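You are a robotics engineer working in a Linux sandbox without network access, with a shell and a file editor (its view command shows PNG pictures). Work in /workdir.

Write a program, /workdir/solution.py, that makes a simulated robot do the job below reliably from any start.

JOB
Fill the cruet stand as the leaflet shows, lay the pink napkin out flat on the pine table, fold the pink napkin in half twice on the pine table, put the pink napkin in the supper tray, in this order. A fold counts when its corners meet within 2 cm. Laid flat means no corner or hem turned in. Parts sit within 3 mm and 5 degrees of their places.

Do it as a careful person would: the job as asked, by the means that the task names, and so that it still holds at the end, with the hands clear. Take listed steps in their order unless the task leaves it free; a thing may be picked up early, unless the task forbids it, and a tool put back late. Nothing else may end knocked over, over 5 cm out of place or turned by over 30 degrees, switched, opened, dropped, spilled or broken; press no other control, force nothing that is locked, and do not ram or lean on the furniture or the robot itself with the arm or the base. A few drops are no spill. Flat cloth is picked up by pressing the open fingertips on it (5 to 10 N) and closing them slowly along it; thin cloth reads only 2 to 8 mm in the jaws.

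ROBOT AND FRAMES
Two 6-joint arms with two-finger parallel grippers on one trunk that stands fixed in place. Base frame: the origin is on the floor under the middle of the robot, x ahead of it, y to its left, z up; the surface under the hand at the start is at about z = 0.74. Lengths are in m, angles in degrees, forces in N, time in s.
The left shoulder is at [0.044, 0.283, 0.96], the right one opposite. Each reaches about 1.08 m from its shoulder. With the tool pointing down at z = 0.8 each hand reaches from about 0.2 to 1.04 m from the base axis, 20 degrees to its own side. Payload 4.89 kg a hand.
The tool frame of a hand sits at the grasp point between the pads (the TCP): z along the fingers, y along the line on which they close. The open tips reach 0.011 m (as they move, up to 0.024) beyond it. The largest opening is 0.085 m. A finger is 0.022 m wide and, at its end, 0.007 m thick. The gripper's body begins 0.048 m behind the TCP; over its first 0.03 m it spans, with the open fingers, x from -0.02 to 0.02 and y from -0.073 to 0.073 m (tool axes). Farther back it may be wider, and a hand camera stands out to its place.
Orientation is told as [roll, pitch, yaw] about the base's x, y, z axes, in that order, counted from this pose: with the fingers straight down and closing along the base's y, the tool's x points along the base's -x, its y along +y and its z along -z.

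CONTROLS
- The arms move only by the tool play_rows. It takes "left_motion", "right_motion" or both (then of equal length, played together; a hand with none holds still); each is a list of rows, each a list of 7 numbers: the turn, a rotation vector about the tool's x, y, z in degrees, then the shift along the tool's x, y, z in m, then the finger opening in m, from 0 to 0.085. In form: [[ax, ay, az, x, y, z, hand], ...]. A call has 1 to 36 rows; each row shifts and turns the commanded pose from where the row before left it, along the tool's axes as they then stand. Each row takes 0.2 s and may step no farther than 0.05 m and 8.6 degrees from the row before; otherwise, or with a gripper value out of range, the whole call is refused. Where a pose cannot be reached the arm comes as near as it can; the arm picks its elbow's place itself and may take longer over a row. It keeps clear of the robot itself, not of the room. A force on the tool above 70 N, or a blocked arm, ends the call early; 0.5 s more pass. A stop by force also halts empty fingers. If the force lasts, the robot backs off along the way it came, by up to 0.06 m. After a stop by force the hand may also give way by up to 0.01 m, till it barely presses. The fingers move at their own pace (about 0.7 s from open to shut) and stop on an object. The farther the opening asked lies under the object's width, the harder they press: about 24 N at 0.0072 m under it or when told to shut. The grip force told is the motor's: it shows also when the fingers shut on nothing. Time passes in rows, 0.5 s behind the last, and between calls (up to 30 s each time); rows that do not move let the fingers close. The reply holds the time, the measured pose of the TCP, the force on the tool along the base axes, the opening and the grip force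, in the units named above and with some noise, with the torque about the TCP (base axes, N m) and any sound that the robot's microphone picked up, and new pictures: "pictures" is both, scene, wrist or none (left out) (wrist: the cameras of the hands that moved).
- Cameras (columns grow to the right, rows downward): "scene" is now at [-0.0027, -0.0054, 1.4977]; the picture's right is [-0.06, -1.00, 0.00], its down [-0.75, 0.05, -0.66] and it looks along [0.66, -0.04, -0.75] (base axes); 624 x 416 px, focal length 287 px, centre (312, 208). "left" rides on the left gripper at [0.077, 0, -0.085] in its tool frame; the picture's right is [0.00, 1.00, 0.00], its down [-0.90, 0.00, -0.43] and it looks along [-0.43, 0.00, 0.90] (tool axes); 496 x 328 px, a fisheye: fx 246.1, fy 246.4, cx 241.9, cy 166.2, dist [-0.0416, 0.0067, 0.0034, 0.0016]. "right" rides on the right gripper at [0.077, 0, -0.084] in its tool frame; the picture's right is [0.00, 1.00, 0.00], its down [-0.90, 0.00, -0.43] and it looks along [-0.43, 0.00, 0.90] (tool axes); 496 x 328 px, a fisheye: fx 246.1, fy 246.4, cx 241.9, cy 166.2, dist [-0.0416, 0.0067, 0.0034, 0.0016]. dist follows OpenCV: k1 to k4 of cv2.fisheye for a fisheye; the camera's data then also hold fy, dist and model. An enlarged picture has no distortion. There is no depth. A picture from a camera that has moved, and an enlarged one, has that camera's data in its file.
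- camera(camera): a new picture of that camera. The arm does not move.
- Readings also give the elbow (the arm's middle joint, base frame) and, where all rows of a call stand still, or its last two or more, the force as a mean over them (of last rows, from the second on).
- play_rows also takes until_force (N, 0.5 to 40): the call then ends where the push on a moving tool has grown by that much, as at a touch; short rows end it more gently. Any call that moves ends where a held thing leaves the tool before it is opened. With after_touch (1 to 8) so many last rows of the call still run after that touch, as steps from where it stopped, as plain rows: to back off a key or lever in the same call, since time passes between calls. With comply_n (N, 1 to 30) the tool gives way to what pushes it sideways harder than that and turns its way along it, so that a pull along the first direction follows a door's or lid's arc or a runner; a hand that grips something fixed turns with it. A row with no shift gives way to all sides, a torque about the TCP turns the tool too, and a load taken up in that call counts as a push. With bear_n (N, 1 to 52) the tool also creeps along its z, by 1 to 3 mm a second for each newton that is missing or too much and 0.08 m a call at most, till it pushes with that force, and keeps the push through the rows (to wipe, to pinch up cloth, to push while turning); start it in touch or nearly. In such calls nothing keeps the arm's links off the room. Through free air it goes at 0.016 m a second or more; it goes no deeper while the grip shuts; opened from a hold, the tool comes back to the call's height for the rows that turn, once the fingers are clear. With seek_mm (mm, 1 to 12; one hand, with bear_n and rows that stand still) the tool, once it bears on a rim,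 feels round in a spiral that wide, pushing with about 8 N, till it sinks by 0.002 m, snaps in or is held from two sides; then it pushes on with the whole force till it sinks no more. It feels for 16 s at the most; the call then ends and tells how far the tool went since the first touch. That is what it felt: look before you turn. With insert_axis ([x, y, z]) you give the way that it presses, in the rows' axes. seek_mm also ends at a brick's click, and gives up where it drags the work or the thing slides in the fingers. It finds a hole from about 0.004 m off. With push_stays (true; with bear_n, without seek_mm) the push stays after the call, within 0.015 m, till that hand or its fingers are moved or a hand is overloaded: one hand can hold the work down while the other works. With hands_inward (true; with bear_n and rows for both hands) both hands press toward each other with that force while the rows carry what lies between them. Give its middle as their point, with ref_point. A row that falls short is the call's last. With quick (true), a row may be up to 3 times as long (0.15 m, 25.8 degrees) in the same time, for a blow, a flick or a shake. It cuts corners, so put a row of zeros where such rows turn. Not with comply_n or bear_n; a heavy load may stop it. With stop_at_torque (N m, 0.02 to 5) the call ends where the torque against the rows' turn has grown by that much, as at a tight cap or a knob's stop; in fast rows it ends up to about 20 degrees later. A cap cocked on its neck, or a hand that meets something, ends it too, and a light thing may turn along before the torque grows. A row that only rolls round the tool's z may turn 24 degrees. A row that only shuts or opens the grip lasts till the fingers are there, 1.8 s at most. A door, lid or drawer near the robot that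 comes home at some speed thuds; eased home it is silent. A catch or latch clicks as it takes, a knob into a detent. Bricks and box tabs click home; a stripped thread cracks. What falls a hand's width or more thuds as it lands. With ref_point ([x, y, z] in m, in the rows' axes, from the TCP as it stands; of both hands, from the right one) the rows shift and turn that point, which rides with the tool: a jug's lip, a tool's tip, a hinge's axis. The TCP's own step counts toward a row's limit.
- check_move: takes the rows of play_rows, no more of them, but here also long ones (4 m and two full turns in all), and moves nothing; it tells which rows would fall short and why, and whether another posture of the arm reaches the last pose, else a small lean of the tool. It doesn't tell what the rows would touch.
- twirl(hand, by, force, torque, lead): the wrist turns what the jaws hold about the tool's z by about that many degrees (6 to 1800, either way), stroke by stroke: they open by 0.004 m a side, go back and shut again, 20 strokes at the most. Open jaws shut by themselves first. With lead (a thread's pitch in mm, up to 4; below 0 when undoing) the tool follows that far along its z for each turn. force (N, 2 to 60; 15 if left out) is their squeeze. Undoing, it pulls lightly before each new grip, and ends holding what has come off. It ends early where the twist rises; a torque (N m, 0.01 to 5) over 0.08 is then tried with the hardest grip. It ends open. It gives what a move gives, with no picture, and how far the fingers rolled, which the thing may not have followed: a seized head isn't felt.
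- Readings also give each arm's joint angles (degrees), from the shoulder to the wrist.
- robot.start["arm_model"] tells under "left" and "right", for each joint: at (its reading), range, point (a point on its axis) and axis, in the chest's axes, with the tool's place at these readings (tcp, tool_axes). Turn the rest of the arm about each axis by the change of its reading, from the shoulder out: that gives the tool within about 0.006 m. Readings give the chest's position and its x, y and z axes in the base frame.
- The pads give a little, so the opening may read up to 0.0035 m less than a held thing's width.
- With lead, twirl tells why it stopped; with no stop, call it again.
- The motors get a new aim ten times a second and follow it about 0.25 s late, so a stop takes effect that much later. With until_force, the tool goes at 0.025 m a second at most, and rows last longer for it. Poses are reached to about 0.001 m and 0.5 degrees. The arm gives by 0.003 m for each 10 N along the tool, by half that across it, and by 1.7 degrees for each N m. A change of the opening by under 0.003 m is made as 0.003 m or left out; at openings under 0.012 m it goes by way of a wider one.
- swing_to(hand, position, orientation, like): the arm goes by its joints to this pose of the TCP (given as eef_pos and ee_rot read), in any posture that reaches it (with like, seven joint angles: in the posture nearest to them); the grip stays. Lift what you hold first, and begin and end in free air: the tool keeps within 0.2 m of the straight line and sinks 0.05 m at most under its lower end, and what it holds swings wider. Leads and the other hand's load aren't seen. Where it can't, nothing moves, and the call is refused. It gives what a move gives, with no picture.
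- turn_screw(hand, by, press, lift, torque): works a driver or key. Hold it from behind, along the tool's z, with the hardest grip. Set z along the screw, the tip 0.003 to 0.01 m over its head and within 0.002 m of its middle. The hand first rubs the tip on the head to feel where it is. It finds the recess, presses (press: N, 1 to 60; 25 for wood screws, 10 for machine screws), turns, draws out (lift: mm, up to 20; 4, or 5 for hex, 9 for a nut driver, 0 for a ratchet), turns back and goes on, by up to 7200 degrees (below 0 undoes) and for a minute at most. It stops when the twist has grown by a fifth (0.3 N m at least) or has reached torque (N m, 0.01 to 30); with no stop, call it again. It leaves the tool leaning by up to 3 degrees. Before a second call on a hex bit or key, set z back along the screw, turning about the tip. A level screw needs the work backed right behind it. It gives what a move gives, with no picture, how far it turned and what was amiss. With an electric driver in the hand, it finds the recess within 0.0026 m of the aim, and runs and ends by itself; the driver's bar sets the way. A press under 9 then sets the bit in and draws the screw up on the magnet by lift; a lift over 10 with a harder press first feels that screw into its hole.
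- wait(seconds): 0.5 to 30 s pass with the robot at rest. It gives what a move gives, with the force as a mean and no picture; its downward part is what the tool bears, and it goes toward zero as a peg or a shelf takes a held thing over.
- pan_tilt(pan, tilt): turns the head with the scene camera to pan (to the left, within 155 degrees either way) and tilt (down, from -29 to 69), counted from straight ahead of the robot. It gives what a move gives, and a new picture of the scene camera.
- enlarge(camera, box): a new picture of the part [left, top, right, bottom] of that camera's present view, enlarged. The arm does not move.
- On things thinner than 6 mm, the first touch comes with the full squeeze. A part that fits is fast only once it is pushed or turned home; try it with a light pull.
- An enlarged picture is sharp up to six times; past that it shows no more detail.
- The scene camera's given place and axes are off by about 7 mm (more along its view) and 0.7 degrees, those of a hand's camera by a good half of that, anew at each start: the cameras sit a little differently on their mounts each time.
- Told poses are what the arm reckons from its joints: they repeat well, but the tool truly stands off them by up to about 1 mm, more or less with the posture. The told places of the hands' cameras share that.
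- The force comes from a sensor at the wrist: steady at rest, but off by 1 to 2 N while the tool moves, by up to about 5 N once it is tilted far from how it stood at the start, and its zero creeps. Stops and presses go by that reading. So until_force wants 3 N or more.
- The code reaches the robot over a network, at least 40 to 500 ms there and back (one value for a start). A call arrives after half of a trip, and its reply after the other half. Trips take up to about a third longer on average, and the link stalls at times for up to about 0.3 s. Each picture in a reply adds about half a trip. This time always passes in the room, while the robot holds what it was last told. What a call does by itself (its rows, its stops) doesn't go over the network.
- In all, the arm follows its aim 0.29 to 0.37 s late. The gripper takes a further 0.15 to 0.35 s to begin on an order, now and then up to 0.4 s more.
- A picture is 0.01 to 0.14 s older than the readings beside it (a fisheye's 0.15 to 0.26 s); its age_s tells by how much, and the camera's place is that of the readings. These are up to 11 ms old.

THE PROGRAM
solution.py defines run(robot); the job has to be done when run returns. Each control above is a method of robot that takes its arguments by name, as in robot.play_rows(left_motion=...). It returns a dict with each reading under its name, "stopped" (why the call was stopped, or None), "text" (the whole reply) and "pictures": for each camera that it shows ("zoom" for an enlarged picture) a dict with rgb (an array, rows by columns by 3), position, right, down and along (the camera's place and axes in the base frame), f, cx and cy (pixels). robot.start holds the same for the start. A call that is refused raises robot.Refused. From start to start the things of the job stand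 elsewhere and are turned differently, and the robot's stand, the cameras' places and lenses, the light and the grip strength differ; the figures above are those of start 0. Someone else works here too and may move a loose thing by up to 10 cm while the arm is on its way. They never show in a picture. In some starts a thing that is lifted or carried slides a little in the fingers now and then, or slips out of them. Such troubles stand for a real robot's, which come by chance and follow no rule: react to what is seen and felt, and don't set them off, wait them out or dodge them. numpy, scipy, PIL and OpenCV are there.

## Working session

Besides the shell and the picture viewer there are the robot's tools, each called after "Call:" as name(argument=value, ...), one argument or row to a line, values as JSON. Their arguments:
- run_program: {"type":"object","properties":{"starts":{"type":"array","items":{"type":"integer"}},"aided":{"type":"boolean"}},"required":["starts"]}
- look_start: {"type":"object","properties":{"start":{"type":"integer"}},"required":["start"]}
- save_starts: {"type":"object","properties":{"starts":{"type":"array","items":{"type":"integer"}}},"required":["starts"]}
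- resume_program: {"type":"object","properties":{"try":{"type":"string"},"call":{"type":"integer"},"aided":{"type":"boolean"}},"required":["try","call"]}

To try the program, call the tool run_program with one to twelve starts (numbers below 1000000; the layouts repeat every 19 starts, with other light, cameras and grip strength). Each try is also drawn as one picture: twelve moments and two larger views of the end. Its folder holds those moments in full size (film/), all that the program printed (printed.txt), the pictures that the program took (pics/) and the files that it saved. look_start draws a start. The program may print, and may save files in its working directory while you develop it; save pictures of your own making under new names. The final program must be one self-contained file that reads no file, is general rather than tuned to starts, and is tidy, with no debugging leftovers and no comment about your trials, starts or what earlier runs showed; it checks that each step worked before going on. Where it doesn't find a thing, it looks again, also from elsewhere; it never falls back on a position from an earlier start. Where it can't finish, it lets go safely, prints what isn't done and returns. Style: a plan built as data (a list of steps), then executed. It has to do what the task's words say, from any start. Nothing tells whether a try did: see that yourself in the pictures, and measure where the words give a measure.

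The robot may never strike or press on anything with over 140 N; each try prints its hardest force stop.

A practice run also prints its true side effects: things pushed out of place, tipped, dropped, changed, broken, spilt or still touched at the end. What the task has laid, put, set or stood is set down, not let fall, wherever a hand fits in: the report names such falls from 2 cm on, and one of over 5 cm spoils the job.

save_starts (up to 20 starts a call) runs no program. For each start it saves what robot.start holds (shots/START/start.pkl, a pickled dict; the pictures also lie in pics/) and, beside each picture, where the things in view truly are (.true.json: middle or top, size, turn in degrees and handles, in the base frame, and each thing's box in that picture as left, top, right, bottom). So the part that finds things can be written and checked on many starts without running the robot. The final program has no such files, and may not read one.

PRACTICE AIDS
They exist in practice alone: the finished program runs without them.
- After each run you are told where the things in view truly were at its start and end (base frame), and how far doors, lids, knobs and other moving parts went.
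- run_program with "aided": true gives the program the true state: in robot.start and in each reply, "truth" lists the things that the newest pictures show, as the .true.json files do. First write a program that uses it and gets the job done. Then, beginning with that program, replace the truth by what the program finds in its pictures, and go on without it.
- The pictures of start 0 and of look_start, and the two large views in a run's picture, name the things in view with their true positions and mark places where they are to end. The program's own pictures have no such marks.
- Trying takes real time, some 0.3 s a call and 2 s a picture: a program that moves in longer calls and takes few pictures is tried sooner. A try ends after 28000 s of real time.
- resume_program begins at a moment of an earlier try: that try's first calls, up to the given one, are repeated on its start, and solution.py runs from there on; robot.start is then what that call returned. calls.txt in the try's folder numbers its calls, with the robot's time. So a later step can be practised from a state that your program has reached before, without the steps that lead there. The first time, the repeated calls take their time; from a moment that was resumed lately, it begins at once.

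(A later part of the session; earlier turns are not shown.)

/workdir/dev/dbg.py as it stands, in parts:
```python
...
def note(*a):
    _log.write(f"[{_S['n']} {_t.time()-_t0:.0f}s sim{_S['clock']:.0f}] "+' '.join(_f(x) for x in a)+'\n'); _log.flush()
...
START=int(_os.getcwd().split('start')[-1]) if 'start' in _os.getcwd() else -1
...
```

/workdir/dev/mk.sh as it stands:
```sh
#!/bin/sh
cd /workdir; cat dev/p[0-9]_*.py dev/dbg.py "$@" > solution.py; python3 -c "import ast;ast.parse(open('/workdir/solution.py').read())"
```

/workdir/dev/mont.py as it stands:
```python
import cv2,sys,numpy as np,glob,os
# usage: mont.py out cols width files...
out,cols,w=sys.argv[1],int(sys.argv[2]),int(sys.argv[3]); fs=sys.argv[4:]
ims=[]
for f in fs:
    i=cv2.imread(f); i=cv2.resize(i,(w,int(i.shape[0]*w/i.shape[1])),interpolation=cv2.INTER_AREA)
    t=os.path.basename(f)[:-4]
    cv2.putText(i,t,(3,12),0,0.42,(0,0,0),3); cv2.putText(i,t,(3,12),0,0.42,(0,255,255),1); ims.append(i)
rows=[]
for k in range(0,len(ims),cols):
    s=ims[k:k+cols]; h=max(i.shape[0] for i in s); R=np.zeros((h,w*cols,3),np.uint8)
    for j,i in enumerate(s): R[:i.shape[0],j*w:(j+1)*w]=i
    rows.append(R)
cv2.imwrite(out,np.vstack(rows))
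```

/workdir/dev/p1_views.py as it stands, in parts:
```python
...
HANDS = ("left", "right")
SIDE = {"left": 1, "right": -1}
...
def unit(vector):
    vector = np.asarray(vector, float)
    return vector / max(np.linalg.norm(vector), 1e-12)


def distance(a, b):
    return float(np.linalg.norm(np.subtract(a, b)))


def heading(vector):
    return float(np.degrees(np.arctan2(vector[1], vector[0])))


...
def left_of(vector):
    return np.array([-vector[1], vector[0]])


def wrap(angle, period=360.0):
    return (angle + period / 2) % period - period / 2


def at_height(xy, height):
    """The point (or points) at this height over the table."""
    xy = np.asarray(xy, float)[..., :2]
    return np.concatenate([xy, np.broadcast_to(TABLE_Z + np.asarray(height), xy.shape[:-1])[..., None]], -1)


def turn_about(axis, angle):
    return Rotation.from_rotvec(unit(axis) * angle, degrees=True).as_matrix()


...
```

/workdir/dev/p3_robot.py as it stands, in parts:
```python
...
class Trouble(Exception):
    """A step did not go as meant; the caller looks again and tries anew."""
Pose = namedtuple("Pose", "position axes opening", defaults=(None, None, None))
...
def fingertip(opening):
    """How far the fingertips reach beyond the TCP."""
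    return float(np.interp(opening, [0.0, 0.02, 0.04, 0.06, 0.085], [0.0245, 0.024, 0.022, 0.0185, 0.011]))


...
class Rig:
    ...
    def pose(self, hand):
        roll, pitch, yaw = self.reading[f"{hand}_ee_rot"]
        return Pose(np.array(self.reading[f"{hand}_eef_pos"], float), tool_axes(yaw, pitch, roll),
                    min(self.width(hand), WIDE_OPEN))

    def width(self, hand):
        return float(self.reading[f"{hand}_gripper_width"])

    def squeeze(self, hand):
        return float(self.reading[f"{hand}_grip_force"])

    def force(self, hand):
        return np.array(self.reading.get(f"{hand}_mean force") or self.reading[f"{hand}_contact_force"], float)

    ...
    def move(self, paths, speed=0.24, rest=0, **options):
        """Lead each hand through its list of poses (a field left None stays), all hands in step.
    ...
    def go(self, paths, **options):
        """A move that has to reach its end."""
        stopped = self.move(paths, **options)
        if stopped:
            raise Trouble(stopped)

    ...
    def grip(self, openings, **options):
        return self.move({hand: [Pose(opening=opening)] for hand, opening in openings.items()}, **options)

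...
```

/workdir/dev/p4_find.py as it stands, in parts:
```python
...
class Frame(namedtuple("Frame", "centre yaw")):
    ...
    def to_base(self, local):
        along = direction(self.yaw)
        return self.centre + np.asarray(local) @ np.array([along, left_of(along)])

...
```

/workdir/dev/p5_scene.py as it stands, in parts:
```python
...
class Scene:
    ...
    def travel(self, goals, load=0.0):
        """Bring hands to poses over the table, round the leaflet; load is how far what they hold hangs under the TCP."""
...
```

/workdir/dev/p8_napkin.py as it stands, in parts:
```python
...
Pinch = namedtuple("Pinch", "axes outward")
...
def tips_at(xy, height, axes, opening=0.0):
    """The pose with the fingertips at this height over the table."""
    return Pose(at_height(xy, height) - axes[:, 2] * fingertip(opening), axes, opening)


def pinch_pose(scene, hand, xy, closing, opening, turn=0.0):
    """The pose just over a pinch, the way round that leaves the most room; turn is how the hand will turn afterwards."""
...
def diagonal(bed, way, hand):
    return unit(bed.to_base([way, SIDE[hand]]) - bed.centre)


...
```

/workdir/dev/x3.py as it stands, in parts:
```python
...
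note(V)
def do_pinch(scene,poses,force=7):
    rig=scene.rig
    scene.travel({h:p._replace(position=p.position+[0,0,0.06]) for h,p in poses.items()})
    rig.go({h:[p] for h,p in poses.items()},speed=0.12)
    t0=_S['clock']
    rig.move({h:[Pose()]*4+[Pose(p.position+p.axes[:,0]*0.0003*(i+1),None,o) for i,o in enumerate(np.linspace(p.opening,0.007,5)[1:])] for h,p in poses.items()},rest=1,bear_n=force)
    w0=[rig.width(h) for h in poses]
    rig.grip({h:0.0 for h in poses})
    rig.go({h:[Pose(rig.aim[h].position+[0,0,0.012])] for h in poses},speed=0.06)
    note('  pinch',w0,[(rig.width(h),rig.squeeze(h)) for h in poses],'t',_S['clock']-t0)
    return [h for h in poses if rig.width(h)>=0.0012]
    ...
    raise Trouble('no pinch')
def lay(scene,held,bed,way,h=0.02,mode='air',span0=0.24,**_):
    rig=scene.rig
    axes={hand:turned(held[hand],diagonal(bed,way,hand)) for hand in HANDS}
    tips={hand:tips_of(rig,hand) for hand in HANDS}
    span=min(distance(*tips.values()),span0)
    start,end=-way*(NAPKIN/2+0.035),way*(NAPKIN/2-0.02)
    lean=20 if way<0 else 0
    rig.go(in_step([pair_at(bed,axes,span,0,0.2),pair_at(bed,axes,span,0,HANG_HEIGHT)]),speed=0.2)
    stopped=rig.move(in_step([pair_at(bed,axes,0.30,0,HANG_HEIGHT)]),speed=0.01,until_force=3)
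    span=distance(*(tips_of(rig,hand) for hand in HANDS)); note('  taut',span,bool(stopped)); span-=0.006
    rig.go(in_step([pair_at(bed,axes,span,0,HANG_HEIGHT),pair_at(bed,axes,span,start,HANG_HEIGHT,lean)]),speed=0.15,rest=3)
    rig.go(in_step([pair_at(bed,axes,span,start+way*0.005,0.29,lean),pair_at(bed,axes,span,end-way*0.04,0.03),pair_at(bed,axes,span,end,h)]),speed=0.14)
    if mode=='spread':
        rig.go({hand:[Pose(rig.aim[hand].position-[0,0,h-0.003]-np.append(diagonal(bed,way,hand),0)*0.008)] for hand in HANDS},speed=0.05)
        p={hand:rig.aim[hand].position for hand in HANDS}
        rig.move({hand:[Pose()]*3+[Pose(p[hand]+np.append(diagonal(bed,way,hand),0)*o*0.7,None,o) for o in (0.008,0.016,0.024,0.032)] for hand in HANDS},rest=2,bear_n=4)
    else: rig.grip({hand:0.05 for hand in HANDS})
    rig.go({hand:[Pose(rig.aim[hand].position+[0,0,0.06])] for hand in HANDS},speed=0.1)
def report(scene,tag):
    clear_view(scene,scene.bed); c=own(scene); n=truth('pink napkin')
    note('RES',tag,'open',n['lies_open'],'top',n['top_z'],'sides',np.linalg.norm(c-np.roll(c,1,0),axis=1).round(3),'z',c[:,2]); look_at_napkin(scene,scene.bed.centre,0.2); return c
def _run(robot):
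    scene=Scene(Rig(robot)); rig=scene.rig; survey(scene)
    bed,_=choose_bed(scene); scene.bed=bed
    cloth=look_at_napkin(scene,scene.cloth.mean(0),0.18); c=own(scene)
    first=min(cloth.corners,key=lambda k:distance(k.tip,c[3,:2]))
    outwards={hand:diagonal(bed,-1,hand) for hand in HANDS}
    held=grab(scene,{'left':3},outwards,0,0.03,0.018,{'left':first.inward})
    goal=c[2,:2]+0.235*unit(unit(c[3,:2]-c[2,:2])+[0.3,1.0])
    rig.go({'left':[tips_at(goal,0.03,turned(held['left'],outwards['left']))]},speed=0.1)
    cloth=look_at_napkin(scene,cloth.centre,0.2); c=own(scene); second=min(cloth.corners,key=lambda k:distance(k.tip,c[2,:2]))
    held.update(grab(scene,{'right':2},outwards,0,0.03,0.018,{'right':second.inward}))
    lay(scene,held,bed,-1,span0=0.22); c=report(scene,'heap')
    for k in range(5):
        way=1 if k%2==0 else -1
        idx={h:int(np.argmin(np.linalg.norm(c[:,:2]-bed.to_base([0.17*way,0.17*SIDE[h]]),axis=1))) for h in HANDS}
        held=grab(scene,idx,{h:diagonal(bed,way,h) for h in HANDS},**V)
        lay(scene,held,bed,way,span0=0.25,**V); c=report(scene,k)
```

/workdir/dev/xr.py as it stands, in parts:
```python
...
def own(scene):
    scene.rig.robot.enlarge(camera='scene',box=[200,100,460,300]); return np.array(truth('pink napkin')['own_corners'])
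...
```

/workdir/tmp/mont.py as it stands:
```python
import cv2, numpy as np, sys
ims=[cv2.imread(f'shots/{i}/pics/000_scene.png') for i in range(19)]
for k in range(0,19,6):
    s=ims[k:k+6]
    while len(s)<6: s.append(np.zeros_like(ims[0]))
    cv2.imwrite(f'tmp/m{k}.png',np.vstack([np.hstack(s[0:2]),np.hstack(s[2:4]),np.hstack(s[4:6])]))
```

Call:
run_program(
  starts=[2,21,40,59,78,97],
  aided=true,
)

```text
start 2: the program ran to its end; ended at 243 s after 111 calls; force stops 0; side effects: supper napkin is still touched; picture: runs/015_start2/film.png
truly, at the start (base frame, m): cruet stand middle [0.713, 0.416, 0.779], turned 89.0 degrees; salt pot middle [0.601, 0.253, 0.773], turned -48.0 degrees; pepper pot middle [0.54, 0.557, 0.773], turned -32.0 degrees; vinegar bottle middle [0.464, 0.532, 0.789], turned -45.0 degrees; oil bottle middle [0.411, 0.429, 0.789], turned -55.0 degrees; mustard pot middle [0.421, 0.288, 0.761], turned 2.0 degrees; mustard lid middle [0.605, 0.428, 0.753], turned -136.0 degrees; pink napkin middle [0.521, 0.106, 0.76], its own corners [[0.561, 0.167, 0.741], [0.575, 0.04, 0.743], [0.431, 0.024, 0.741], [0.403, 0.149, 0.741]], 25% lying open; pine table top [0.7, 0.08, 0.74], turned -90.0 degrees; supper tray top [0.681, -0.297, 0.744], turned -73.0 degrees; supper tray middle [0.681, -0.297, 0.749], turned -73.0 degrees
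truly, at the end (base frame, m): cruet stand middle [0.713, 0.416, 0.779], turned 89.0 degrees; salt pot middle [0.601, 0.253, 0.773], turned -48.0 degrees; pepper pot middle [0.54, 0.557, 0.773], turned -32.0 degrees; vinegar bottle middle [0.464, 0.532, 0.789], turned -45.0 degrees; oil bottle middle [0.411, 0.429, 0.789], turned -55.0 degrees; mustard pot middle [0.42, 0.289, 0.761], turned 3.0 degrees; mustard lid middle [0.605, 0.428, 0.753], turned -136.0 degrees; pink napkin middle [0.607, 0.032, 0.742], its own corners [[0.74, 0.197, 0.741], [0.77, -0.099, 0.741], [0.473, -0.135, 0.741], [0.523, 0.152, 0.741]], 90% lying open; pine table top [0.7, 0.08, 0.74], turned -90.0 degrees; supper tray middle [0.681, -0.297, 0.749], turned -73.0 degrees; cruet leaflet middle [0.944, 0.25, 0.873], turned -90.0 degrees
CRASH

start 21: the program ran to its end; ended at 375 s after 197 calls; force stops 0; side effects: none; picture: runs/015_start21/film.png
truly, at the start (base frame, m): cruet stand middle [0.713, 0.416, 0.779], turned 89.0 degrees; salt pot middle [0.601, 0.253, 0.773], turned -48.0 degrees; pepper pot middle [0.54, 0.557, 0.773], turned -32.0 degrees; vinegar bottle middle [0.464, 0.532, 0.789], turned -45.0 degrees; oil bottle middle [0.41, 0.429, 0.789], turned -55.0 degrees; mustard pot middle [0.421, 0.288, 0.761], turned 2.0 degrees; mustard lid middle [0.604, 0.429, 0.753], turned -136.0 degrees; pink napkin middle [0.521, 0.106, 0.76], its own corners [[0.56, 0.167, 0.741], [0.575, 0.041, 0.743], [0.431, 0.024, 0.741], [0.403, 0.149, 0.741]], 25% lying open; pine table top [0.7, 0.08, 0.74], turned -90.0 degrees; supper tray top [0.682, -0.296, 0.744], turned -73.0 degrees
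truly, at the end (base frame, m): cruet stand middle [0.713, 0.416, 0.779], turned 89.0 degrees; salt pot middle [0.601, 0.253, 0.773], turned -48.0 degrees; pepper pot middle [0.54, 0.557, 0.773], turned -32.0 degrees; vinegar bottle middle [0.464, 0.532, 0.789], turned -45.0 degrees; oil bottle middle [0.41, 0.429, 0.789], turned -55.0 degrees; mustard pot middle [0.42, 0.289, 0.761], turned 2.0 degrees; mustard lid middle [0.604, 0.429, 0.753], turned -136.0 degrees; pink napkin middle [0.621, 0.025, 0.742], its own corners [[0.725, 0.204, 0.741], [0.795, -0.087, 0.741], [0.502, -0.157, 0.741], [0.452, 0.142, 0.741]], 95% lying open; pine table top [0.7, 0.08, 0.74], turned -90.0 degrees; supper tray top [0.682, -0.296, 0.744], turned -73.0 degrees; supper tray middle [0.682, -0.296, 0.749], turned -73.0 degrees

start 40: the program ran to its end; ended at 329 s after 136 calls; force stops 0; side effects: supper napkin is still touched; picture: runs/015_start40/film.png
truly, at the start (base frame, m): cruet stand middle [0.713, 0.416, 0.779], turned 89.0 degrees; salt pot middle [0.601, 0.253, 0.773], turned -48.0 degrees; pepper pot middle [0.54, 0.557, 0.773], turned -32.0 degrees; vinegar bottle middle [0.464, 0.532, 0.789], turned -45.0 degrees; oil bottle middle [0.41, 0.429, 0.789], turned -55.0 degrees; mustard pot middle [0.421, 0.288, 0.761], turned 2.0 degrees; mustard lid middle [0.604, 0.429, 0.753], turned -136.0 degrees; pink napkin middle [0.521, 0.106, 0.76], its own corners [[0.56, 0.167, 0.741], [0.575, 0.041, 0.743], [0.431, 0.024, 0.741], [0.403, 0.149, 0.741]], 25% lying open; pine table top [0.7, 0.08, 0.74], turned -90.0 degrees; supper tray top [0.682, -0.296, 0.744], turned -73.0 degrees
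truly, at the end (base frame, m): cruet stand middle [0.713, 0.416, 0.779], turned 89.0 degrees; salt pot middle [0.601, 0.253, 0.773], turned -48.0 degrees; pepper pot middle [0.54, 0.557, 0.773], turned -32.0 degrees; vinegar bottle middle [0.464, 0.532, 0.789], turned -45.0 degrees; oil bottle middle [0.41, 0.429, 0.789], turned -55.0 degrees; mustard pot middle [0.421, 0.289, 0.761], turned 3.0 degrees; mustard lid middle [0.604, 0.429, 0.753], turned -136.0 degrees; pink napkin middle [0.659, 0.005, 0.742], its own corners [[0.746, 0.212, 0.741], [0.811, -0.078, 0.741], [0.576, -0.183, 0.743], [0.487, 0.078, 0.741]], 91% lying open; pine table top [0.7, 0.08, 0.74], turned -90.0 degrees; supper tray top [0.682, -0.296, 0.744], turned -73.0 degrees; supper tray middle [0.682, -0.296, 0.749], turned -73.0 degrees
CRASH

start 59: the program ran to its end; ended at 158 s after 74 calls; force stops 0; side effects: supper napkin is still touched; picture: runs/015_start59/film.png
truly, at the start (base frame, m): cruet stand middle [0.713, 0.416, 0.779], turned 89.0 degrees; salt pot middle [0.601, 0.253, 0.773], turned -48.0 degrees; pepper pot middle [0.54, 0.557, 0.773], turned -32.0 degrees; vinegar bottle middle [0.464, 0.532, 0.789], turned -45.0 degrees; oil bottle middle [0.411, 0.429, 0.789], turned -55.0 degrees; mustard pot middle [0.421, 0.288, 0.761], turned 2.0 degrees; mustard lid middle [0.605, 0.428, 0.753], turned -136.0 degrees; pink napkin middle [0.521, 0.106, 0.76], its own corners [[0.561, 0.167, 0.741], [0.575, 0.04, 0.743], [0.431, 0.024, 0.741], [0.403, 0.149, 0.741]], 25% lying open; pine table top [0.7, 0.08, 0.74], turned -90.0 degrees; supper tray top [0.681, -0.297, 0.744], turned -73.0 degrees; supper tray middle [0.681, -0.297, 0.749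], turned -73.0 degrees
truly, at the end (base frame, m): cruet stand middle [0.713, 0.416, 0.779], turned 89.0 degrees; salt pot middle [0.601, 0.253, 0.773], turned -48.0 degrees; pepper pot middle [0.54, 0.557, 0.773], turned -32.0 degrees; vinegar bottle middle [0.464, 0.532, 0.789], turned -45.0 degrees; oil bottle middle [0.411, 0.429, 0.789], turned -55.0 degrees; mustard pot middle [0.421, 0.288, 0.761], turned 2.0 degrees; mustard lid middle [0.605, 0.428, 0.753], turned -136.0 degrees; pink napkin middle [0.569, -0.004, 0.743], its own corners [[0.716, 0.151, 0.741], [0.713, -0.136, 0.741], [0.451, -0.065, 0.743], [0.412, 0.131, 0.741]], 86% lying open; pine table top [0.7, 0.08, 0.74], turned -90.0 degrees; supper tray top [0.681, -0.297, 0.744], turned -73.0 degrees; supper tray middle [0.681, -0.297, 0.749], turned -73.0 degrees; cruet leaflet middle [0.944, 0.25, 0.873], turned -90.0 degrees
CRASH

start 78: the program ran to its end; ended at 106 s after 59 calls; force stops 0; side effects: supper napkin is still touched; picture: runs/015_start78/film.png
truly, at the start (base frame, m): cruet stand middle [0.713, 0.416, 0.779], turned 89.0 degrees; salt pot middle [0.601, 0.253, 0.773], turned -48.0 degrees; pepper pot middle [0.54, 0.557, 0.773], turned -32.0 degrees; vinegar bottle middle [0.464, 0.532, 0.789], turned -45.0 degrees; oil bottle middle [0.411, 0.429, 0.789], turned -55.0 degrees; mustard pot middle [0.421, 0.288, 0.761], turned 2.0 degrees; mustard lid middle [0.605, 0.428, 0.753], turned -136.0 degrees; pink napkin middle [0.521, 0.106, 0.76], its own corners [[0.561, 0.167, 0.741], [0.575, 0.04, 0.743], [0.431, 0.024, 0.741], [0.403, 0.149, 0.741]], 25% lying open; pine table top [0.7, 0.08, 0.74], turned -90.0 degrees; supper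 tray top [0.681, -0.297, 0.744], turned -73.0 degrees; supper tray middle [0.681, -0.297, 0.749], turned -73.0 degrees
truly, at the end (base frame, m): cruet stand middle [0.713, 0.416, 0.779], turned 89.0 degrees; salt pot middle [0.601, 0.253, 0.773], turned -48.0 degrees; pepper pot middle [0.54, 0.557, 0.773], turned -32.0 degrees; vinegar bottle middle [0.464, 0.532, 0.789], turned -45.0 degrees; oil bottle middle [0.411, 0.429, 0.789], turned -55.0 degrees; mustard pot middle [0.421, 0.289, 0.761], turned 2.0 degrees; mustard lid middle [0.605, 0.428, 0.753], turned -136.0 degrees; pink napkin middle [0.513, 0.143, 0.759], its own corners [[0.575, 0.172, 0.741], [0.579, 0.041, 0.751], [0.41, 0.092, 0.741], [0.436, 0.262, 0.76]], 36% lying open; pine table top [0.7, 0.08, 0.74], turned -90.0 degrees; supper tray top [0.681, -0.297, 0.744], turned -73.0 degrees
CRASH

start 97: the program ran to its end; ended at 179 s after 87 calls; force stops 1, the hardest at 82 N; side effects: none; picture: runs/015_start97/film.png
truly, at the start (base frame, m): cruet stand middle [0.713, 0.416, 0.779], turned 89.0 degrees; salt pot middle [0.601, 0.253, 0.773], turned -48.0 degrees; pepper pot middle [0.54, 0.557, 0.773], turned -32.0 degrees; vinegar bottle middle [0.464, 0.532, 0.789], turned -45.0 degrees; oil bottle middle [0.411, 0.429, 0.789], turned -55.0 degrees; mustard pot middle [0.421, 0.288, 0.761], turned 2.0 degrees; mustard lid middle [0.605, 0.428, 0.753], turned -136.0 degrees; pink napkin middle [0.521, 0.106, 0.76], its own corners [[0.561, 0.167, 0.741], [0.575, 0.04, 0.743], [0.431, 0.024, 0.741], [0.403, 0.149, 0.741]], 25% lying open; pine table top [0.7, 0.08, 0.74], turned -90.0 degrees; supper tray top [0.681, -0.297, 0.744], turned -73.0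 degrees; supper tray middle [0.681, -0.297, 0.749], turned -73.0 degrees
truly, at the end (base frame, m): cruet stand middle [0.713, 0.416, 0.779], turned 89.0 degrees; salt pot middle [0.601, 0.253, 0.773], turned -48.0 degrees; pepper pot middle [0.54, 0.557, 0.773], turned -32.0 degrees; vinegar bottle middle [0.464, 0.532, 0.789], turned -45.0 degrees; oil bottle middle [0.411, 0.429, 0.789], turned -55.0 degrees; mustard pot middle [0.421, 0.288, 0.761], turned 2.0 degrees; mustard lid middle [0.605, 0.428, 0.753], turned -136.0 degrees; pink napkin middle [0.522, -0.011, 0.743], its own corners [[0.645, 0.121, 0.741], [0.683, -0.076, 0.741], [0.388, 0.008, 0.743], [0.367, 0.116, 0.741]], 69% lying open; pine table top [0.7, 0.08, 0.74], turned -90.0 degrees; supper tray top [0.681, -0.297, 0.744], turned -73.0 degrees
CRASH
```

```bash
cd /workdir; for s in 2 21 40 59 78 97; do grep -E "slant|pinch|RES|taut|CRASH|Error|Trouble" runs/015_start$s/log.txt | cut -d']' -f2- | cut -c1-150; done; python3 dev/mont.py tmp/m.png 6 260 $(for s in 2 21 40 59 78 97; do ls runs/015_start$s/k*cloth.jpg | tail -n +3; done)
```

```text
 {'slant': 0, 'opening': 0.03, 'inset': 0.017, 'h': 0.02, 'mode': 'air'}
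   pinch [0.0055] [(0.0016, 43.2)] t 11
   pinch [0.0069] [(0.0, 18.8)] t 10.4
   pinch [0.0069] [(0.0, 19.7)] t 14.7
   pinch [0.0069] [(0.0016, 37.1)] t 6.8
   taut 0.1848 True
 RES heap open 0.85 top 0.767 sides [0.3   0.3   0.265 0.168] z [0.741 0.741 0.741 0.741]
   pinch [0.0055, 0.0085] [(0.0, 28.8), (0.0016, 33.1)] t 16
   pinch [0.0055] [(0.0, 29.8)] t 5.3
   pinch [0.0064] [(0.0016, 37.4)] t 6.1
   taut 0.2715 True
 RES 0 open 0.93 top 0.758 sides [0.24  0.294 0.309 0.299] z [0.741 0.741 0.741 0.746]
   pinch [0.0069, 0.006] [(0.0007, 31.1), (0.0, 27.3)] t 11
 CRASH Traceback (most recent call last):
=Pinch(poses[h].axes,-ins[h])
  File "solution.py", line 1545, in do_pinch
    raise Trouble(stopped)
<run_path>.Trouble: stopped in row 1 (right hand): the held thing left the tool; the commanded pose is now the measured one
 {'slant': 0, 'opening': 0.024, 'inset': 0.015, 'h': 0.02, 'mode': 'air'}
   pinch [0.0072] [(0.0019, 33.4)] t 6.2
   pinch [0.0065] [(0.0, 21.5)] t 11
   pinch [0.0065] [(0.0, 21.3)] t 10.2
   pinch [0.0055] [(0.0017, 43.5)] t 5.9
   taut 0.1837 True
 RES heap open 0.85 top 0.766 sides [0.305 0.289 0.251 0.18 ] z [0.741 0.741 0.741 0.741]
   pinch [0.0055, 0.006] [(0.0, 30.9), (0.0, 26.4)] t 5.4
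   pinch [0.006, 0.006] [(0.0005, 36.4), (0.0019, 42.2)] t 6
   pinch [0.0053] [(0.0017, 43.8)] t 6.3
   taut 0.2683 True
 RES 0 open 0.97 top 0.754 sides [0.297 0.3   0.305 0.301] z [0.741 0.741 0.741 0.741]
   pinch [0.0055, 0.0065] [(0.0017, 43.6), (0.0, 23.9)] t 10.8
   pinch [0.0065] [(0.0012, 35.4)] t 5.8
   taut 0.2857 True
 RES 1 open 0.99 top 0.749 sides [0.302 0.302 0.307 0.302] z [0.741 0.741 0.746 0.741]
   pinch [0.006, 0.0043] [(0.0, 24.9), (0.0017, 43.8)] t 5.8
   pinch [0.0065] [(0.0017, 38.4)] t 6
   taut 0.2772 True
 RES 2 open 0.97 top 0.761 sides [0.27  0.296 0.306 0.301] z [0.741 0.741 0.741 0.741]
   pinch [0.0043, 0.006] [(0.0017, 44.1), (0.0, 26.5)] t 6.5
   pinch [0.0065] [(0.0, 22.6)] t 9.7
   pinch [0.006] [(0.0019, 42.4)] t 5.6
   taut 0.2636 True
 RES 3 open 0.98 top 0.753 sides [0.299 0.303 0.294 0.295] z [0.741 0.741 0.741 0.741]
   pinch [0.0053, 0.0055] [(0.0, 31.1), (0.0017, 43.8)] t 7.2
   pinch [0.0065] [(0.0017, 37.7)] t 5.7
   taut 0.2755 True
 RES 4 open 0.95 top 0.758 sides [0.28  0.299 0.301 0.303] z [0.741 0.741 0.741 0.741]
 {'slant': 45, 'opening': 0.03, 'inset': 0.02, 'h': 0.025, 'mode': 'air'}
   pinch [0.0057] [(0.0021, 21.1)] t 7
   pinch [0.006] [(0.0, 12.0)] t 6.2
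   pinch [0.0065] [(0.0, 10.5)] t 11.2
   pinch [0.0057] [(0.0021, 20.6)] t 7.2
   taut 0.1822 True
 RES heap open 0.71 top 0.771 sides [0.304 0.183 0.28  0.212] z [0.741 0.761 0.741 0.741]
   pinch [0.0057, 0.0068] [(0.0021, 21.0), (0.0016, 20.7)] t 11.3
   taut 0.2532 True
 RES 0 open 0.93 top 0.762 sides [0.302 0.293 0.273 0.25 ] z [0.741 0.761 0.741 0.741]
   pinch [0.0047, 0.0057] [(0.0016, 20.4), (0.0008, 20.7)] t 11.9
   pinch [0.0065] [(0.0021, 18.8)] t 7.7
   taut 0.2327 True
 RES 1 open 0.87 top 0.76 sides [0.268 0.296 0.212 0.28 ] z [0.741 0.76  0.743 0.741]
   pinch [0.0075, 0.006] [(0.0021, 20.2), (0.0, 11.7)] t 7.2
   pinch [0.0052] [(0.0021, 21.4)] t 12.3
   taut 0.2758 True
 RES 2 open 0.92 top 0.76 sides [0.283 0.296 0.259 0.292] z [0.741 0.741 0.741 0.741]
 CRASH Traceback (most recent call last):
=Pinch(poses[h].axes,-ins[h])
  File "solution.py", line 1545, in do_pinch
    raise Trouble(stopped)
<run_path>.Trouble: stopped in row 1 (left hand): the held thing left the tool; the commanded pose is now the measured one
 {'slant': -45, 'opening': 0.03, 'inset': 0.02, 'h': 0.02, 'mode': 'air'}
   pinch [0.0057] [(0.0019, 21.0)] t 6
   pinch [0.0061] [(0.0, 12.4)] t 6.6
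   pinch [0.0068] [(0.0, 9.3)] t 11.7
   pinch [0.0061] [(0.0019, 20.4)] t 6.6
   taut 0.1829 True
 RES heap open 0.86 top 0.768 sides [0.304 0.3   0.271 0.194] z [0.741 0.741 0.741 0.741]
 CRASH Traceback (most recent call last):
=Pinch(poses[h].axes,-ins[h])
  File "solution.py", line 1545, in do_pinch
    raise Trouble(stopped)
<run_path>.Trouble: stopped in row 1 (left hand): the held thing left the tool; the commanded pose is now the measured one
 {'slant': 0, 'opening': 0.03, 'inset': 0.017, 'h': 0.007, 'mode': 'air'}
   pinch [0.0068] [(0.002, 20.2)] t 6.5
   pinch [0.0061] [(0.0, 13.7)] t 6.3
   pinch [0.0054] [(0.0, 16.1)] t 6.7
   pinch [0.0065] [(0.0, 13.7)] t 6.6
 CRASH Traceback (most recent call last):
    raise Trouble('no pinch')
<run_path>.Trouble: no pinch
 {'slant': 0, 'opening': 0.03, 'inset': 0.026, 'h': 0.012, 'mode': 'spread'}
   pinch [0.0053] [(0.0019, 25.8)] t 5.9
   pinch [0.0059] [(0.0, 15.8)] t 6.3
   pinch [0.0043] [(0.0, 20.9)] t 6.8
   pinch [0.0047] [(0.0019, 25.6)] t 6.6
   taut 0.1888 True
 RES heap open 0.72 top 0.773 sides [0.305 0.186 0.234 0.189] z [0.741 0.744 0.741 0.741]
   pinch [0.0068, 0.0068] [(0.0012, 18.9), (0.0019, 22.9)] t 5.9
   taut 0.1582 True
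 RES 0 open 0.69 top 0.757 sides [0.278 0.201 0.307 0.11 ] z [0.741 0.741 0.743 0.741]
 CRASH Traceback (most recent call last):
=Pinch(poses[h].axes,-ins[h])
  File "solution.py", line 1539, in do_pinch
    raise Trouble(stopped)
<run_path>.Trouble: stopped in row 17 (left hand): the force on the tool passed its limit at 82 N (the readings are from after the stop) (hand on the 
```

```bash
cd /workdir; python3 - <<'E'
s=open('dev/x3.py').read()
a=s.index('def do_pinch'); b=s.index('def lay(')
new='''rng=np.random.default_rng(START)
def do_pinch(scene,spec,force=7,steps=4,near=False):
    """spec: hand -> dict(xy, inward, opening, tilt, bias, turn)"""
    rig=scene.rig; poses={}; ys={}
    for h,s in spec.items():
        flat=pinch_pose(scene,h,s['xy'],s['inward'],s['opening'],s.get('turn',0))
        axes=turn_about([*left_of(s['inward']),0],-s['tilt'])@flat.axes
        poses[h]=tips_at(s['xy'],0.007,axes,s['opening']); ys[h]=axes[:,1]*np.sign(axes[:2,1]@s['inward']); s['axes']=flat.axes
    if near: rig.go({h:[p._replace(position=p.position+[0,0,0.03]),p] for h,p in poses.items()},speed=0.15)
    else:
        scene.travel({h:p._replace(position=p.position+[0,0,0.06]) for h,p in poses.items()}); rig.go({h:[p] for h,p in poses.items()},speed=0.12)
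    t0=_S['clock']
    rig.move({h:[Pose()]*4 for h in poses},bear_n=force)
    for h,s in spec.items(): s['m']=float(np.array(rig.reading[h+'_moment'])[:2]@left_of(s['inward'])); s['f']=float(rig.force(h)[2]); s['z']=rig.pose(h).position[2]-fingertip(s['opening'])
    p0={h:rig.aim[h].position for h in poses}
    rig.move({h:[Pose()]+[Pose(p0[h]+p.axes[:,0]*0.0002*(i+1)+ys[h]*spec[h]['bias']*(p.opening-o)/2,None,o) for i,o in enumerate(np.linspace(p.opening,0.007,steps+1)[1:])] for h,p in poses.items()},rest=1,bear_n=force)
    rig.grip({h:0.0 for h in poses})
    for _ in range(2):
        if not rig.move({h:[Pose(at_height(rig.aim[h].position,0.045))] for h in poses},speed=0.06): break
    for h,s in spec.items(): s['w']=rig.width(h); s['g']=rig.squeeze(h); s['t']=_S['clock']-t0
    return [h for h in poses if rig.width(h)>=0.0012]
def grab(scene,idx,outwards,opening,margin,inwards=None,**_):
    held={}
    for k in range(4):
        c=own(scene); spec={}
        for h,i in idx.items():
            if h in held: continue
            inw=unit((c.mean(0)-c[i])[:2]) if inwards is None else inwards[h]; o=opening+0.006*k
            spec[h]=dict(xy=c[i,:2]+(margin+0.002*k+o/2)*inw,inward=inw,opening=o,tilt=2,bias=0.5,turn=wrap(heading(outwards[h])-heading(-inw)))
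        for h in do_pinch(scene,spec): held[h]=Pinch(spec[h]['axes'],-spec[h]['inward'])
        note('  grab',k,[(s['w'],round(s['m'],2)) for s in spec.values()])
        if len(held)==len(idx): return held
        scene.rig.grip({h:0.04 for h in idx if h not in held})
    raise Trouble('no pinch')
'''
s=s[:a]+new+s[b:]
s=s[s.index('rng='):]
s=s.replace("outwards,0,0.03,0.018,{'left'","outwards,0.03,0.004,{'left'").replace("outwards,0,0.03,0.018,{'right'","outwards,0.036,0.006,{'right'")
a=s.index("    for k in range(5):")
s=s[:a]+'''    def pair(c,way): return {h:int(np.argmin(np.linalg.norm(c[:,:2]-bed.to_base([0.17*way,0.17*SIDE[h]]),axis=1))) for h in HANDS}
    def good(c): return np.linalg.norm(c-np.roll(c,1,0),axis=1).min()>0.275 and min(distance(c[0],c[2]),distance(c[1],c[3]))>0.40
    way=1; out=open('trials.jsonl','w')
    while _t.time()-_t0<1500:
        if not good(c):
            way=max((1,-1),key=lambda w:distance(*c[list(pair(c,w).values())]))
            held=grab(scene,pair(c,way),{h:diagonal(bed,way,h) for h in HANDS},0.026,0.004)
            lay(scene,held,bed,way,span0=0.25); c=report(scene,'pass'); continue
        way=-way
        for k in range(5):
            idx=pair(c,way); spec={}; force=float(rng.choice([5,8,12])); steps=int(rng.choice([2,4,8]))
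            for h,i in idx.items():
                inw=unit((c.mean(0)-c[i])[:2]); o=float(rng.choice([0.02,0.025,0.03])); m=float(rng.choice([0.002,0.005,0.008]))
                spec[h]=dict(xy=c[i,:2]+(m+o/2)*inw,inward=inw,opening=o,margin=m,tilt=float(rng.choice([0,1.5,3])),bias=float(rng.choice([-0.5,0,1])),force=force,steps=steps,z0=c[i,2],hand=h,way=way,k=k)
            do_pinch(scene,spec,force,steps,near=k>0)
            c1=own(scene)
            rig.move({h:[Pose(at_height(c[idx[h],:2]+(0.018*spec[h]['inward']),0.045))] for h in HANDS},speed=0.06)
            rig.grip({h:0.045 for h in HANDS}); rig.move({h:[Pose(rig.aim[h].position+[0,0,0.02])] for h in HANDS},rest=1)
            c2=own(scene)
            for h,i in idx.items():
                s=spec[h]; s['lift']=c1[i,2]-0.74; s['moved']=float((c1[i,:2]-c[i,:2])@s['inward']); s['diag0']=distance(c[i],c[(i+2)%4]); s['diag1']=distance(c2[i],c2[(i+2)%4]); s['z2']=c2[i,2]
                out.write(_j.dumps({a:b for a,b in s.items() if a not in('xy','inward','axes')})+'\\n'); out.flush()
            c=c2
            if not good(c): break
        rig.go({h:[Pose(at_height(rig.aim[h].position,0.1))] for h in HANDS})
'''
open('dev/x4.py','w').write(s)
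E
sh dev/mk.sh dev/xr.py dev/x4.py
```

```text
(no output)
```

Call:
run_program(
  starts=[2,21,40,59,78,97],
  aided=true,
)

```text
start 2: the program ran to its end; ended at 466 s after 239 calls; force stops 0; side effects: none; picture: runs/016_start2/film.png
truly, at the start (base frame, m): cruet stand middle [0.713, 0.416, 0.779], turned 89.0 degrees; salt pot middle [0.601, 0.253, 0.773], turned -48.0 degrees; pepper pot middle [0.54, 0.557, 0.773], turned -32.0 degrees; vinegar bottle middle [0.464, 0.532, 0.789], turned -45.0 degrees; oil bottle middle [0.411, 0.429, 0.789], turned -55.0 degrees; mustard pot middle [0.421, 0.288, 0.761], turned 2.0 degrees; mustard lid middle [0.605, 0.428, 0.753], turned -136.0 degrees; pink napkin middle [0.521, 0.106, 0.76], its own corners [[0.561, 0.167, 0.741], [0.575, 0.04, 0.743], [0.431, 0.024, 0.741], [0.403, 0.149, 0.741]], 25% lying open; pine table top [0.7, 0.08, 0.74], turned -90.0 degrees; supper tray top [0.681, -0.297, 0.744], turned -73.0 degrees; supper tray middle [0.681, -0.297, 0.749], turned -73.0 degrees
truly, at the end (base frame, m): cruet stand middle [0.713, 0.416, 0.779], turned 89.0 degrees; salt pot middle [0.601, 0.253, 0.773], turned -48.0 degrees; pepper pot middle [0.54, 0.557, 0.773], turned -32.0 degrees; vinegar bottle middle [0.464, 0.532, 0.789], turned -45.0 degrees; oil bottle middle [0.411, 0.429, 0.789], turned -55.0 degrees; mustard pot middle [0.42, 0.288, 0.761], turned 2.0 degrees; mustard lid middle [0.605, 0.428, 0.753], turned -136.0 degrees; pink napkin middle [0.674, 0.03, 0.745], its own corners [[0.696, 0.168, 0.741], [0.795, -0.065, 0.766], [0.565, -0.15, 0.741], [0.513, 0.151, 0.741]], 72% lying open; pine table top [0.7, 0.08, 0.74], turned -90.0 degrees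; supper tray top [0.681, -0.297, 0.744], turned -73.0 degrees; supper tray middle [0.681, -0.297, 0.749], turned -73.0 degrees

start 21: the program ran to its end; ended at 544 s after 302 calls; force stops 0; side effects: supper napkin is still touched; picture: runs/016_start21/film.png
truly, at the start (base frame, m): cruet stand middle [0.713, 0.416, 0.779], turned 89.0 degrees; salt pot middle [0.601, 0.253, 0.773], turned -48.0 degrees; pepper pot middle [0.54, 0.557, 0.773], turned -32.0 degrees; vinegar bottle middle [0.464, 0.532, 0.789], turned -45.0 degrees; oil bottle middle [0.41, 0.429, 0.789], turned -55.0 degrees; mustard pot middle [0.421, 0.288, 0.761], turned 2.0 degrees; mustard lid middle [0.604, 0.429, 0.753], turned -136.0 degrees; pink napkin middle [0.521, 0.106, 0.76], its own corners [[0.56, 0.167, 0.741], [0.575, 0.041, 0.743], [0.431, 0.024, 0.741], [0.403, 0.149, 0.741]], 25% lying open; pine table top [0.7, 0.08, 0.74], turned -90.0 degrees; supper tray top [0.682, -0.296, 0.744], turned -73.0 degrees
truly, at the end (base frame, m): cruet stand middle [0.713, 0.416, 0.779], turned 89.0 degrees; salt pot middle [0.601, 0.253, 0.773], turned -48.0 degrees; pepper pot middle [0.54, 0.557, 0.773], turned -32.0 degrees; vinegar bottle middle [0.464, 0.532, 0.789], turned -45.0 degrees; oil bottle middle [0.41, 0.429, 0.789], turned -55.0 degrees; mustard pot middle [0.421, 0.288, 0.761], turned 2.0 degrees; mustard lid middle [0.604, 0.429, 0.753], turned -136.0 degrees; pink napkin middle [0.606, 0.008, 0.742], its own corners [[0.723, 0.194, 0.741], [0.751, -0.098, 0.741], [0.492, -0.165, 0.742], [0.443, 0.112, 0.752]], 96% lying open; pine table top [0.7, 0.08, 0.74], turned -90.0 degrees; supper tray middle [0.682, -0.296, 0.749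], turned -73.0 degrees
CRASH

start 40: the program ran to its end; ended at 489 s after 223 calls; force stops 0; side effects: none; picture: runs/016_start40/film.png
truly, at the start (base frame, m): cruet stand middle [0.713, 0.416, 0.779], turned 89.0 degrees; salt pot middle [0.601, 0.253, 0.773], turned -48.0 degrees; pepper pot middle [0.54, 0.557, 0.773], turned -32.0 degrees; vinegar bottle middle [0.464, 0.532, 0.789], turned -45.0 degrees; oil bottle middle [0.41, 0.429, 0.789], turned -55.0 degrees; mustard pot middle [0.421, 0.288, 0.761], turned 2.0 degrees; mustard lid middle [0.604, 0.429, 0.753], turned -136.0 degrees; pink napkin middle [0.521, 0.106, 0.76], its own corners [[0.56, 0.167, 0.741], [0.575, 0.041, 0.743], [0.431, 0.024, 0.741], [0.403, 0.149, 0.741]], 25% lying open; pine table top [0.7, 0.08, 0.74], turned -90.0 degrees; supper tray top [0.682, -0.296, 0.744], turned -73.0 degrees
truly, at the end (base frame, m): cruet stand middle [0.713, 0.416, 0.779], turned 89.0 degrees; salt pot middle [0.601, 0.253, 0.773], turned -48.0 degrees; pepper pot middle [0.54, 0.557, 0.773], turned -32.0 degrees; vinegar bottle middle [0.464, 0.532, 0.789], turned -45.0 degrees; oil bottle middle [0.41, 0.429, 0.789], turned -55.0 degrees; mustard pot middle [0.421, 0.289, 0.761], turned 3.0 degrees; mustard lid middle [0.604, 0.429, 0.753], turned -136.0 degrees; pink napkin middle [0.688, 0.043, 0.746], its own corners [[0.712, 0.256, 0.749], [0.539, 0.01, 0.749], [0.819, -0.088, 0.741], [0.584, 0.005, 0.741]], 49% lying open; pine table top [0.7, 0.08, 0.74], turned -90.0 degrees; supper tray top [0.682, -0.296, 0.744], turned -73.0 degrees; supper tray middle [0.682, -0.296, 0.749], turned -73.0 degrees

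start 59: the program ran to its end; ended at 379 s after 175 calls; force stops 0; side effects: cruet salt is still touched; supper napkin is still touched; picture: runs/016_start59/film.png
truly, at the start (base frame, m): cruet stand middle [0.713, 0.416, 0.779], turned 89.0 degrees; salt pot middle [0.601, 0.253, 0.773], turned -48.0 degrees; pepper pot middle [0.54, 0.557, 0.773], turned -32.0 degrees; vinegar bottle middle [0.464, 0.532, 0.789], turned -45.0 degrees; oil bottle middle [0.411, 0.429, 0.789], turned -55.0 degrees; mustard pot middle [0.421, 0.288, 0.761], turned 2.0 degrees; mustard lid middle [0.605, 0.428, 0.753], turned -136.0 degrees; pink napkin middle [0.521, 0.106, 0.76], its own corners [[0.561, 0.167, 0.741], [0.575, 0.04, 0.743], [0.431, 0.024, 0.741], [0.403, 0.149, 0.741]], 25% lying open; pine table top [0.7, 0.08, 0.74], turned -90.0 degrees; supper tray top [0.681, -0.297, 0.744], turned -73.0 degrees; supper tray middle [0.681, -0.297, 0.749], turned -73.0 degrees
truly, at the end (base frame, m): cruet stand middle [0.713, 0.416, 0.779], turned 89.0 degrees; salt pot middle [0.602, 0.256, 0.773], turned -48.0 degrees; pepper pot middle [0.54, 0.557, 0.773], turned -32.0 degrees; vinegar bottle middle [0.464, 0.532, 0.789], turned -45.0 degrees; oil bottle middle [0.411, 0.429, 0.789], turned -55.0 degrees; mustard pot middle [0.421, 0.29, 0.761], turned 4.0 degrees; mustard lid middle [0.605, 0.428, 0.753], turned -136.0 degrees; pink napkin middle [0.556, 0.021, 0.743], its own corners [[0.49, -0.142, 0.758], [0.736, -0.032, 0.743], [0.594, 0.23, 0.741], [0.439, 0.114, 0.749]], 77% lying open; pine table top [0.7, 0.08, 0.74], turned -90.0 degrees; supper tray top [0.681, -0.297, 0.744], turned -73.0 degrees; supper tray middle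 [0.681, -0.297, 0.749], turned -73.0 degrees; cruet leaflet middle [0.944, 0.25, 0.873], turned -90.0 degrees
CRASH

start 78: the program ran to its end; ended at 580 s after 302 calls; force stops 0; side effects: none; picture: runs/016_start78/film.png
truly, at the start (base frame, m): cruet stand middle [0.713, 0.416, 0.779], turned 89.0 degrees; salt pot middle [0.601, 0.253, 0.773], turned -48.0 degrees; pepper pot middle [0.54, 0.557, 0.773], turned -32.0 degrees; vinegar bottle middle [0.464, 0.532, 0.789], turned -45.0 degrees; oil bottle middle [0.411, 0.429, 0.789], turned -55.0 degrees; mustard pot middle [0.421, 0.288, 0.761], turned 2.0 degrees; mustard lid middle [0.605, 0.428, 0.753], turned -136.0 degrees; pink napkin middle [0.521, 0.106, 0.76], its own corners [[0.561, 0.167, 0.741], [0.575, 0.04, 0.743], [0.431, 0.024, 0.741], [0.403, 0.149, 0.741]], 25% lying open; pine table top [0.7, 0.08, 0.74], turned -90.0 degrees; supper tray top [0.681, -0.297, 0.744], turned -73.0 degrees; supper tray middle [0.681, -0.297, 0.749], turned -73.0 degrees
truly, at the end (base frame, m): cruet stand middle [0.713, 0.416, 0.779], turned 89.0 degrees; salt pot middle [0.601, 0.253, 0.773], turned -48.0 degrees; pepper pot middle [0.54, 0.557, 0.773], turned -32.0 degrees; vinegar bottle middle [0.464, 0.532, 0.789], turned -45.0 degrees; oil bottle middle [0.411, 0.429, 0.789], turned -55.0 degrees; mustard pot middle [0.421, 0.29, 0.761], turned 4.0 degrees; mustard lid middle [0.605, 0.428, 0.753], turned -136.0 degrees; pink napkin middle [0.654, -0.011, 0.741], its own corners [[0.743, 0.167, 0.741], [0.828, -0.115, 0.741], [0.541, -0.191, 0.741], [0.476, 0.099, 0.741]], 96% lying open; pine table top [0.7, 0.08, 0.74], turned -90.0 degrees; supper tray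 top [0.681, -0.297, 0.744], turned -73.0 degrees; cruet leaflet middle [0.944, 0.25, 0.873], turned -90.0 degrees; supper tray middle [0.681, -0.297, 0.749], turned -73.0 degrees

start 97: the program ran to its end; ended at 532 s after 250 calls; force stops 0; side effects: none; picture: runs/016_start97/film.png
truly, at the start (base frame, m): cruet stand middle [0.713, 0.416, 0.779], turned 89.0 degrees; salt pot middle [0.601, 0.253, 0.773], turned -48.0 degrees; pepper pot middle [0.54, 0.557, 0.773], turned -32.0 degrees; vinegar bottle middle [0.464, 0.532, 0.789], turned -45.0 degrees; oil bottle middle [0.411, 0.429, 0.789], turned -55.0 degrees; mustard pot middle [0.421, 0.288, 0.761], turned 2.0 degrees; mustard lid middle [0.605, 0.428, 0.753], turned -136.0 degrees; pink napkin middle [0.521, 0.106, 0.76], its own corners [[0.561, 0.167, 0.741], [0.575, 0.04, 0.743], [0.431, 0.024, 0.741], [0.403, 0.149, 0.741]], 25% lying open; pine table top [0.7, 0.08, 0.74], turned -90.0 degrees; supper tray top [0.681, -0.297, 0.744], turned -73.0 degrees; supper tray middle [0.681, -0.297, 0.749], turned -73.0 degrees
truly, at the end (base frame, m): cruet stand middle [0.713, 0.416, 0.779], turned 89.0 degrees; salt pot middle [0.601, 0.253, 0.773], turned -48.0 degrees; pepper pot middle [0.54, 0.557, 0.773], turned -32.0 degrees; vinegar bottle middle [0.464, 0.532, 0.789], turned -45.0 degrees; oil bottle middle [0.411, 0.429, 0.789], turned -55.0 degrees; mustard pot middle [0.421, 0.288, 0.761], turned 2.0 degrees; mustard lid middle [0.605, 0.428, 0.753], turned -136.0 degrees; pink napkin middle [0.487, -0.005, 0.74], its own corners [[0.658, 0.126, 0.741], [0.615, -0.17, 0.741], [0.345, -0.133, 0.711], [0.362, 0.162, 0.741]], 96% lying open; pine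 table top [0.7, 0.08, 0.74], turned -90.0 degrees; supper tray top [0.681, -0.297, 0.744], turned -73.0 degrees; supper tray middle [0.681, -0.297, 0.749], turned -73.0 degrees
```

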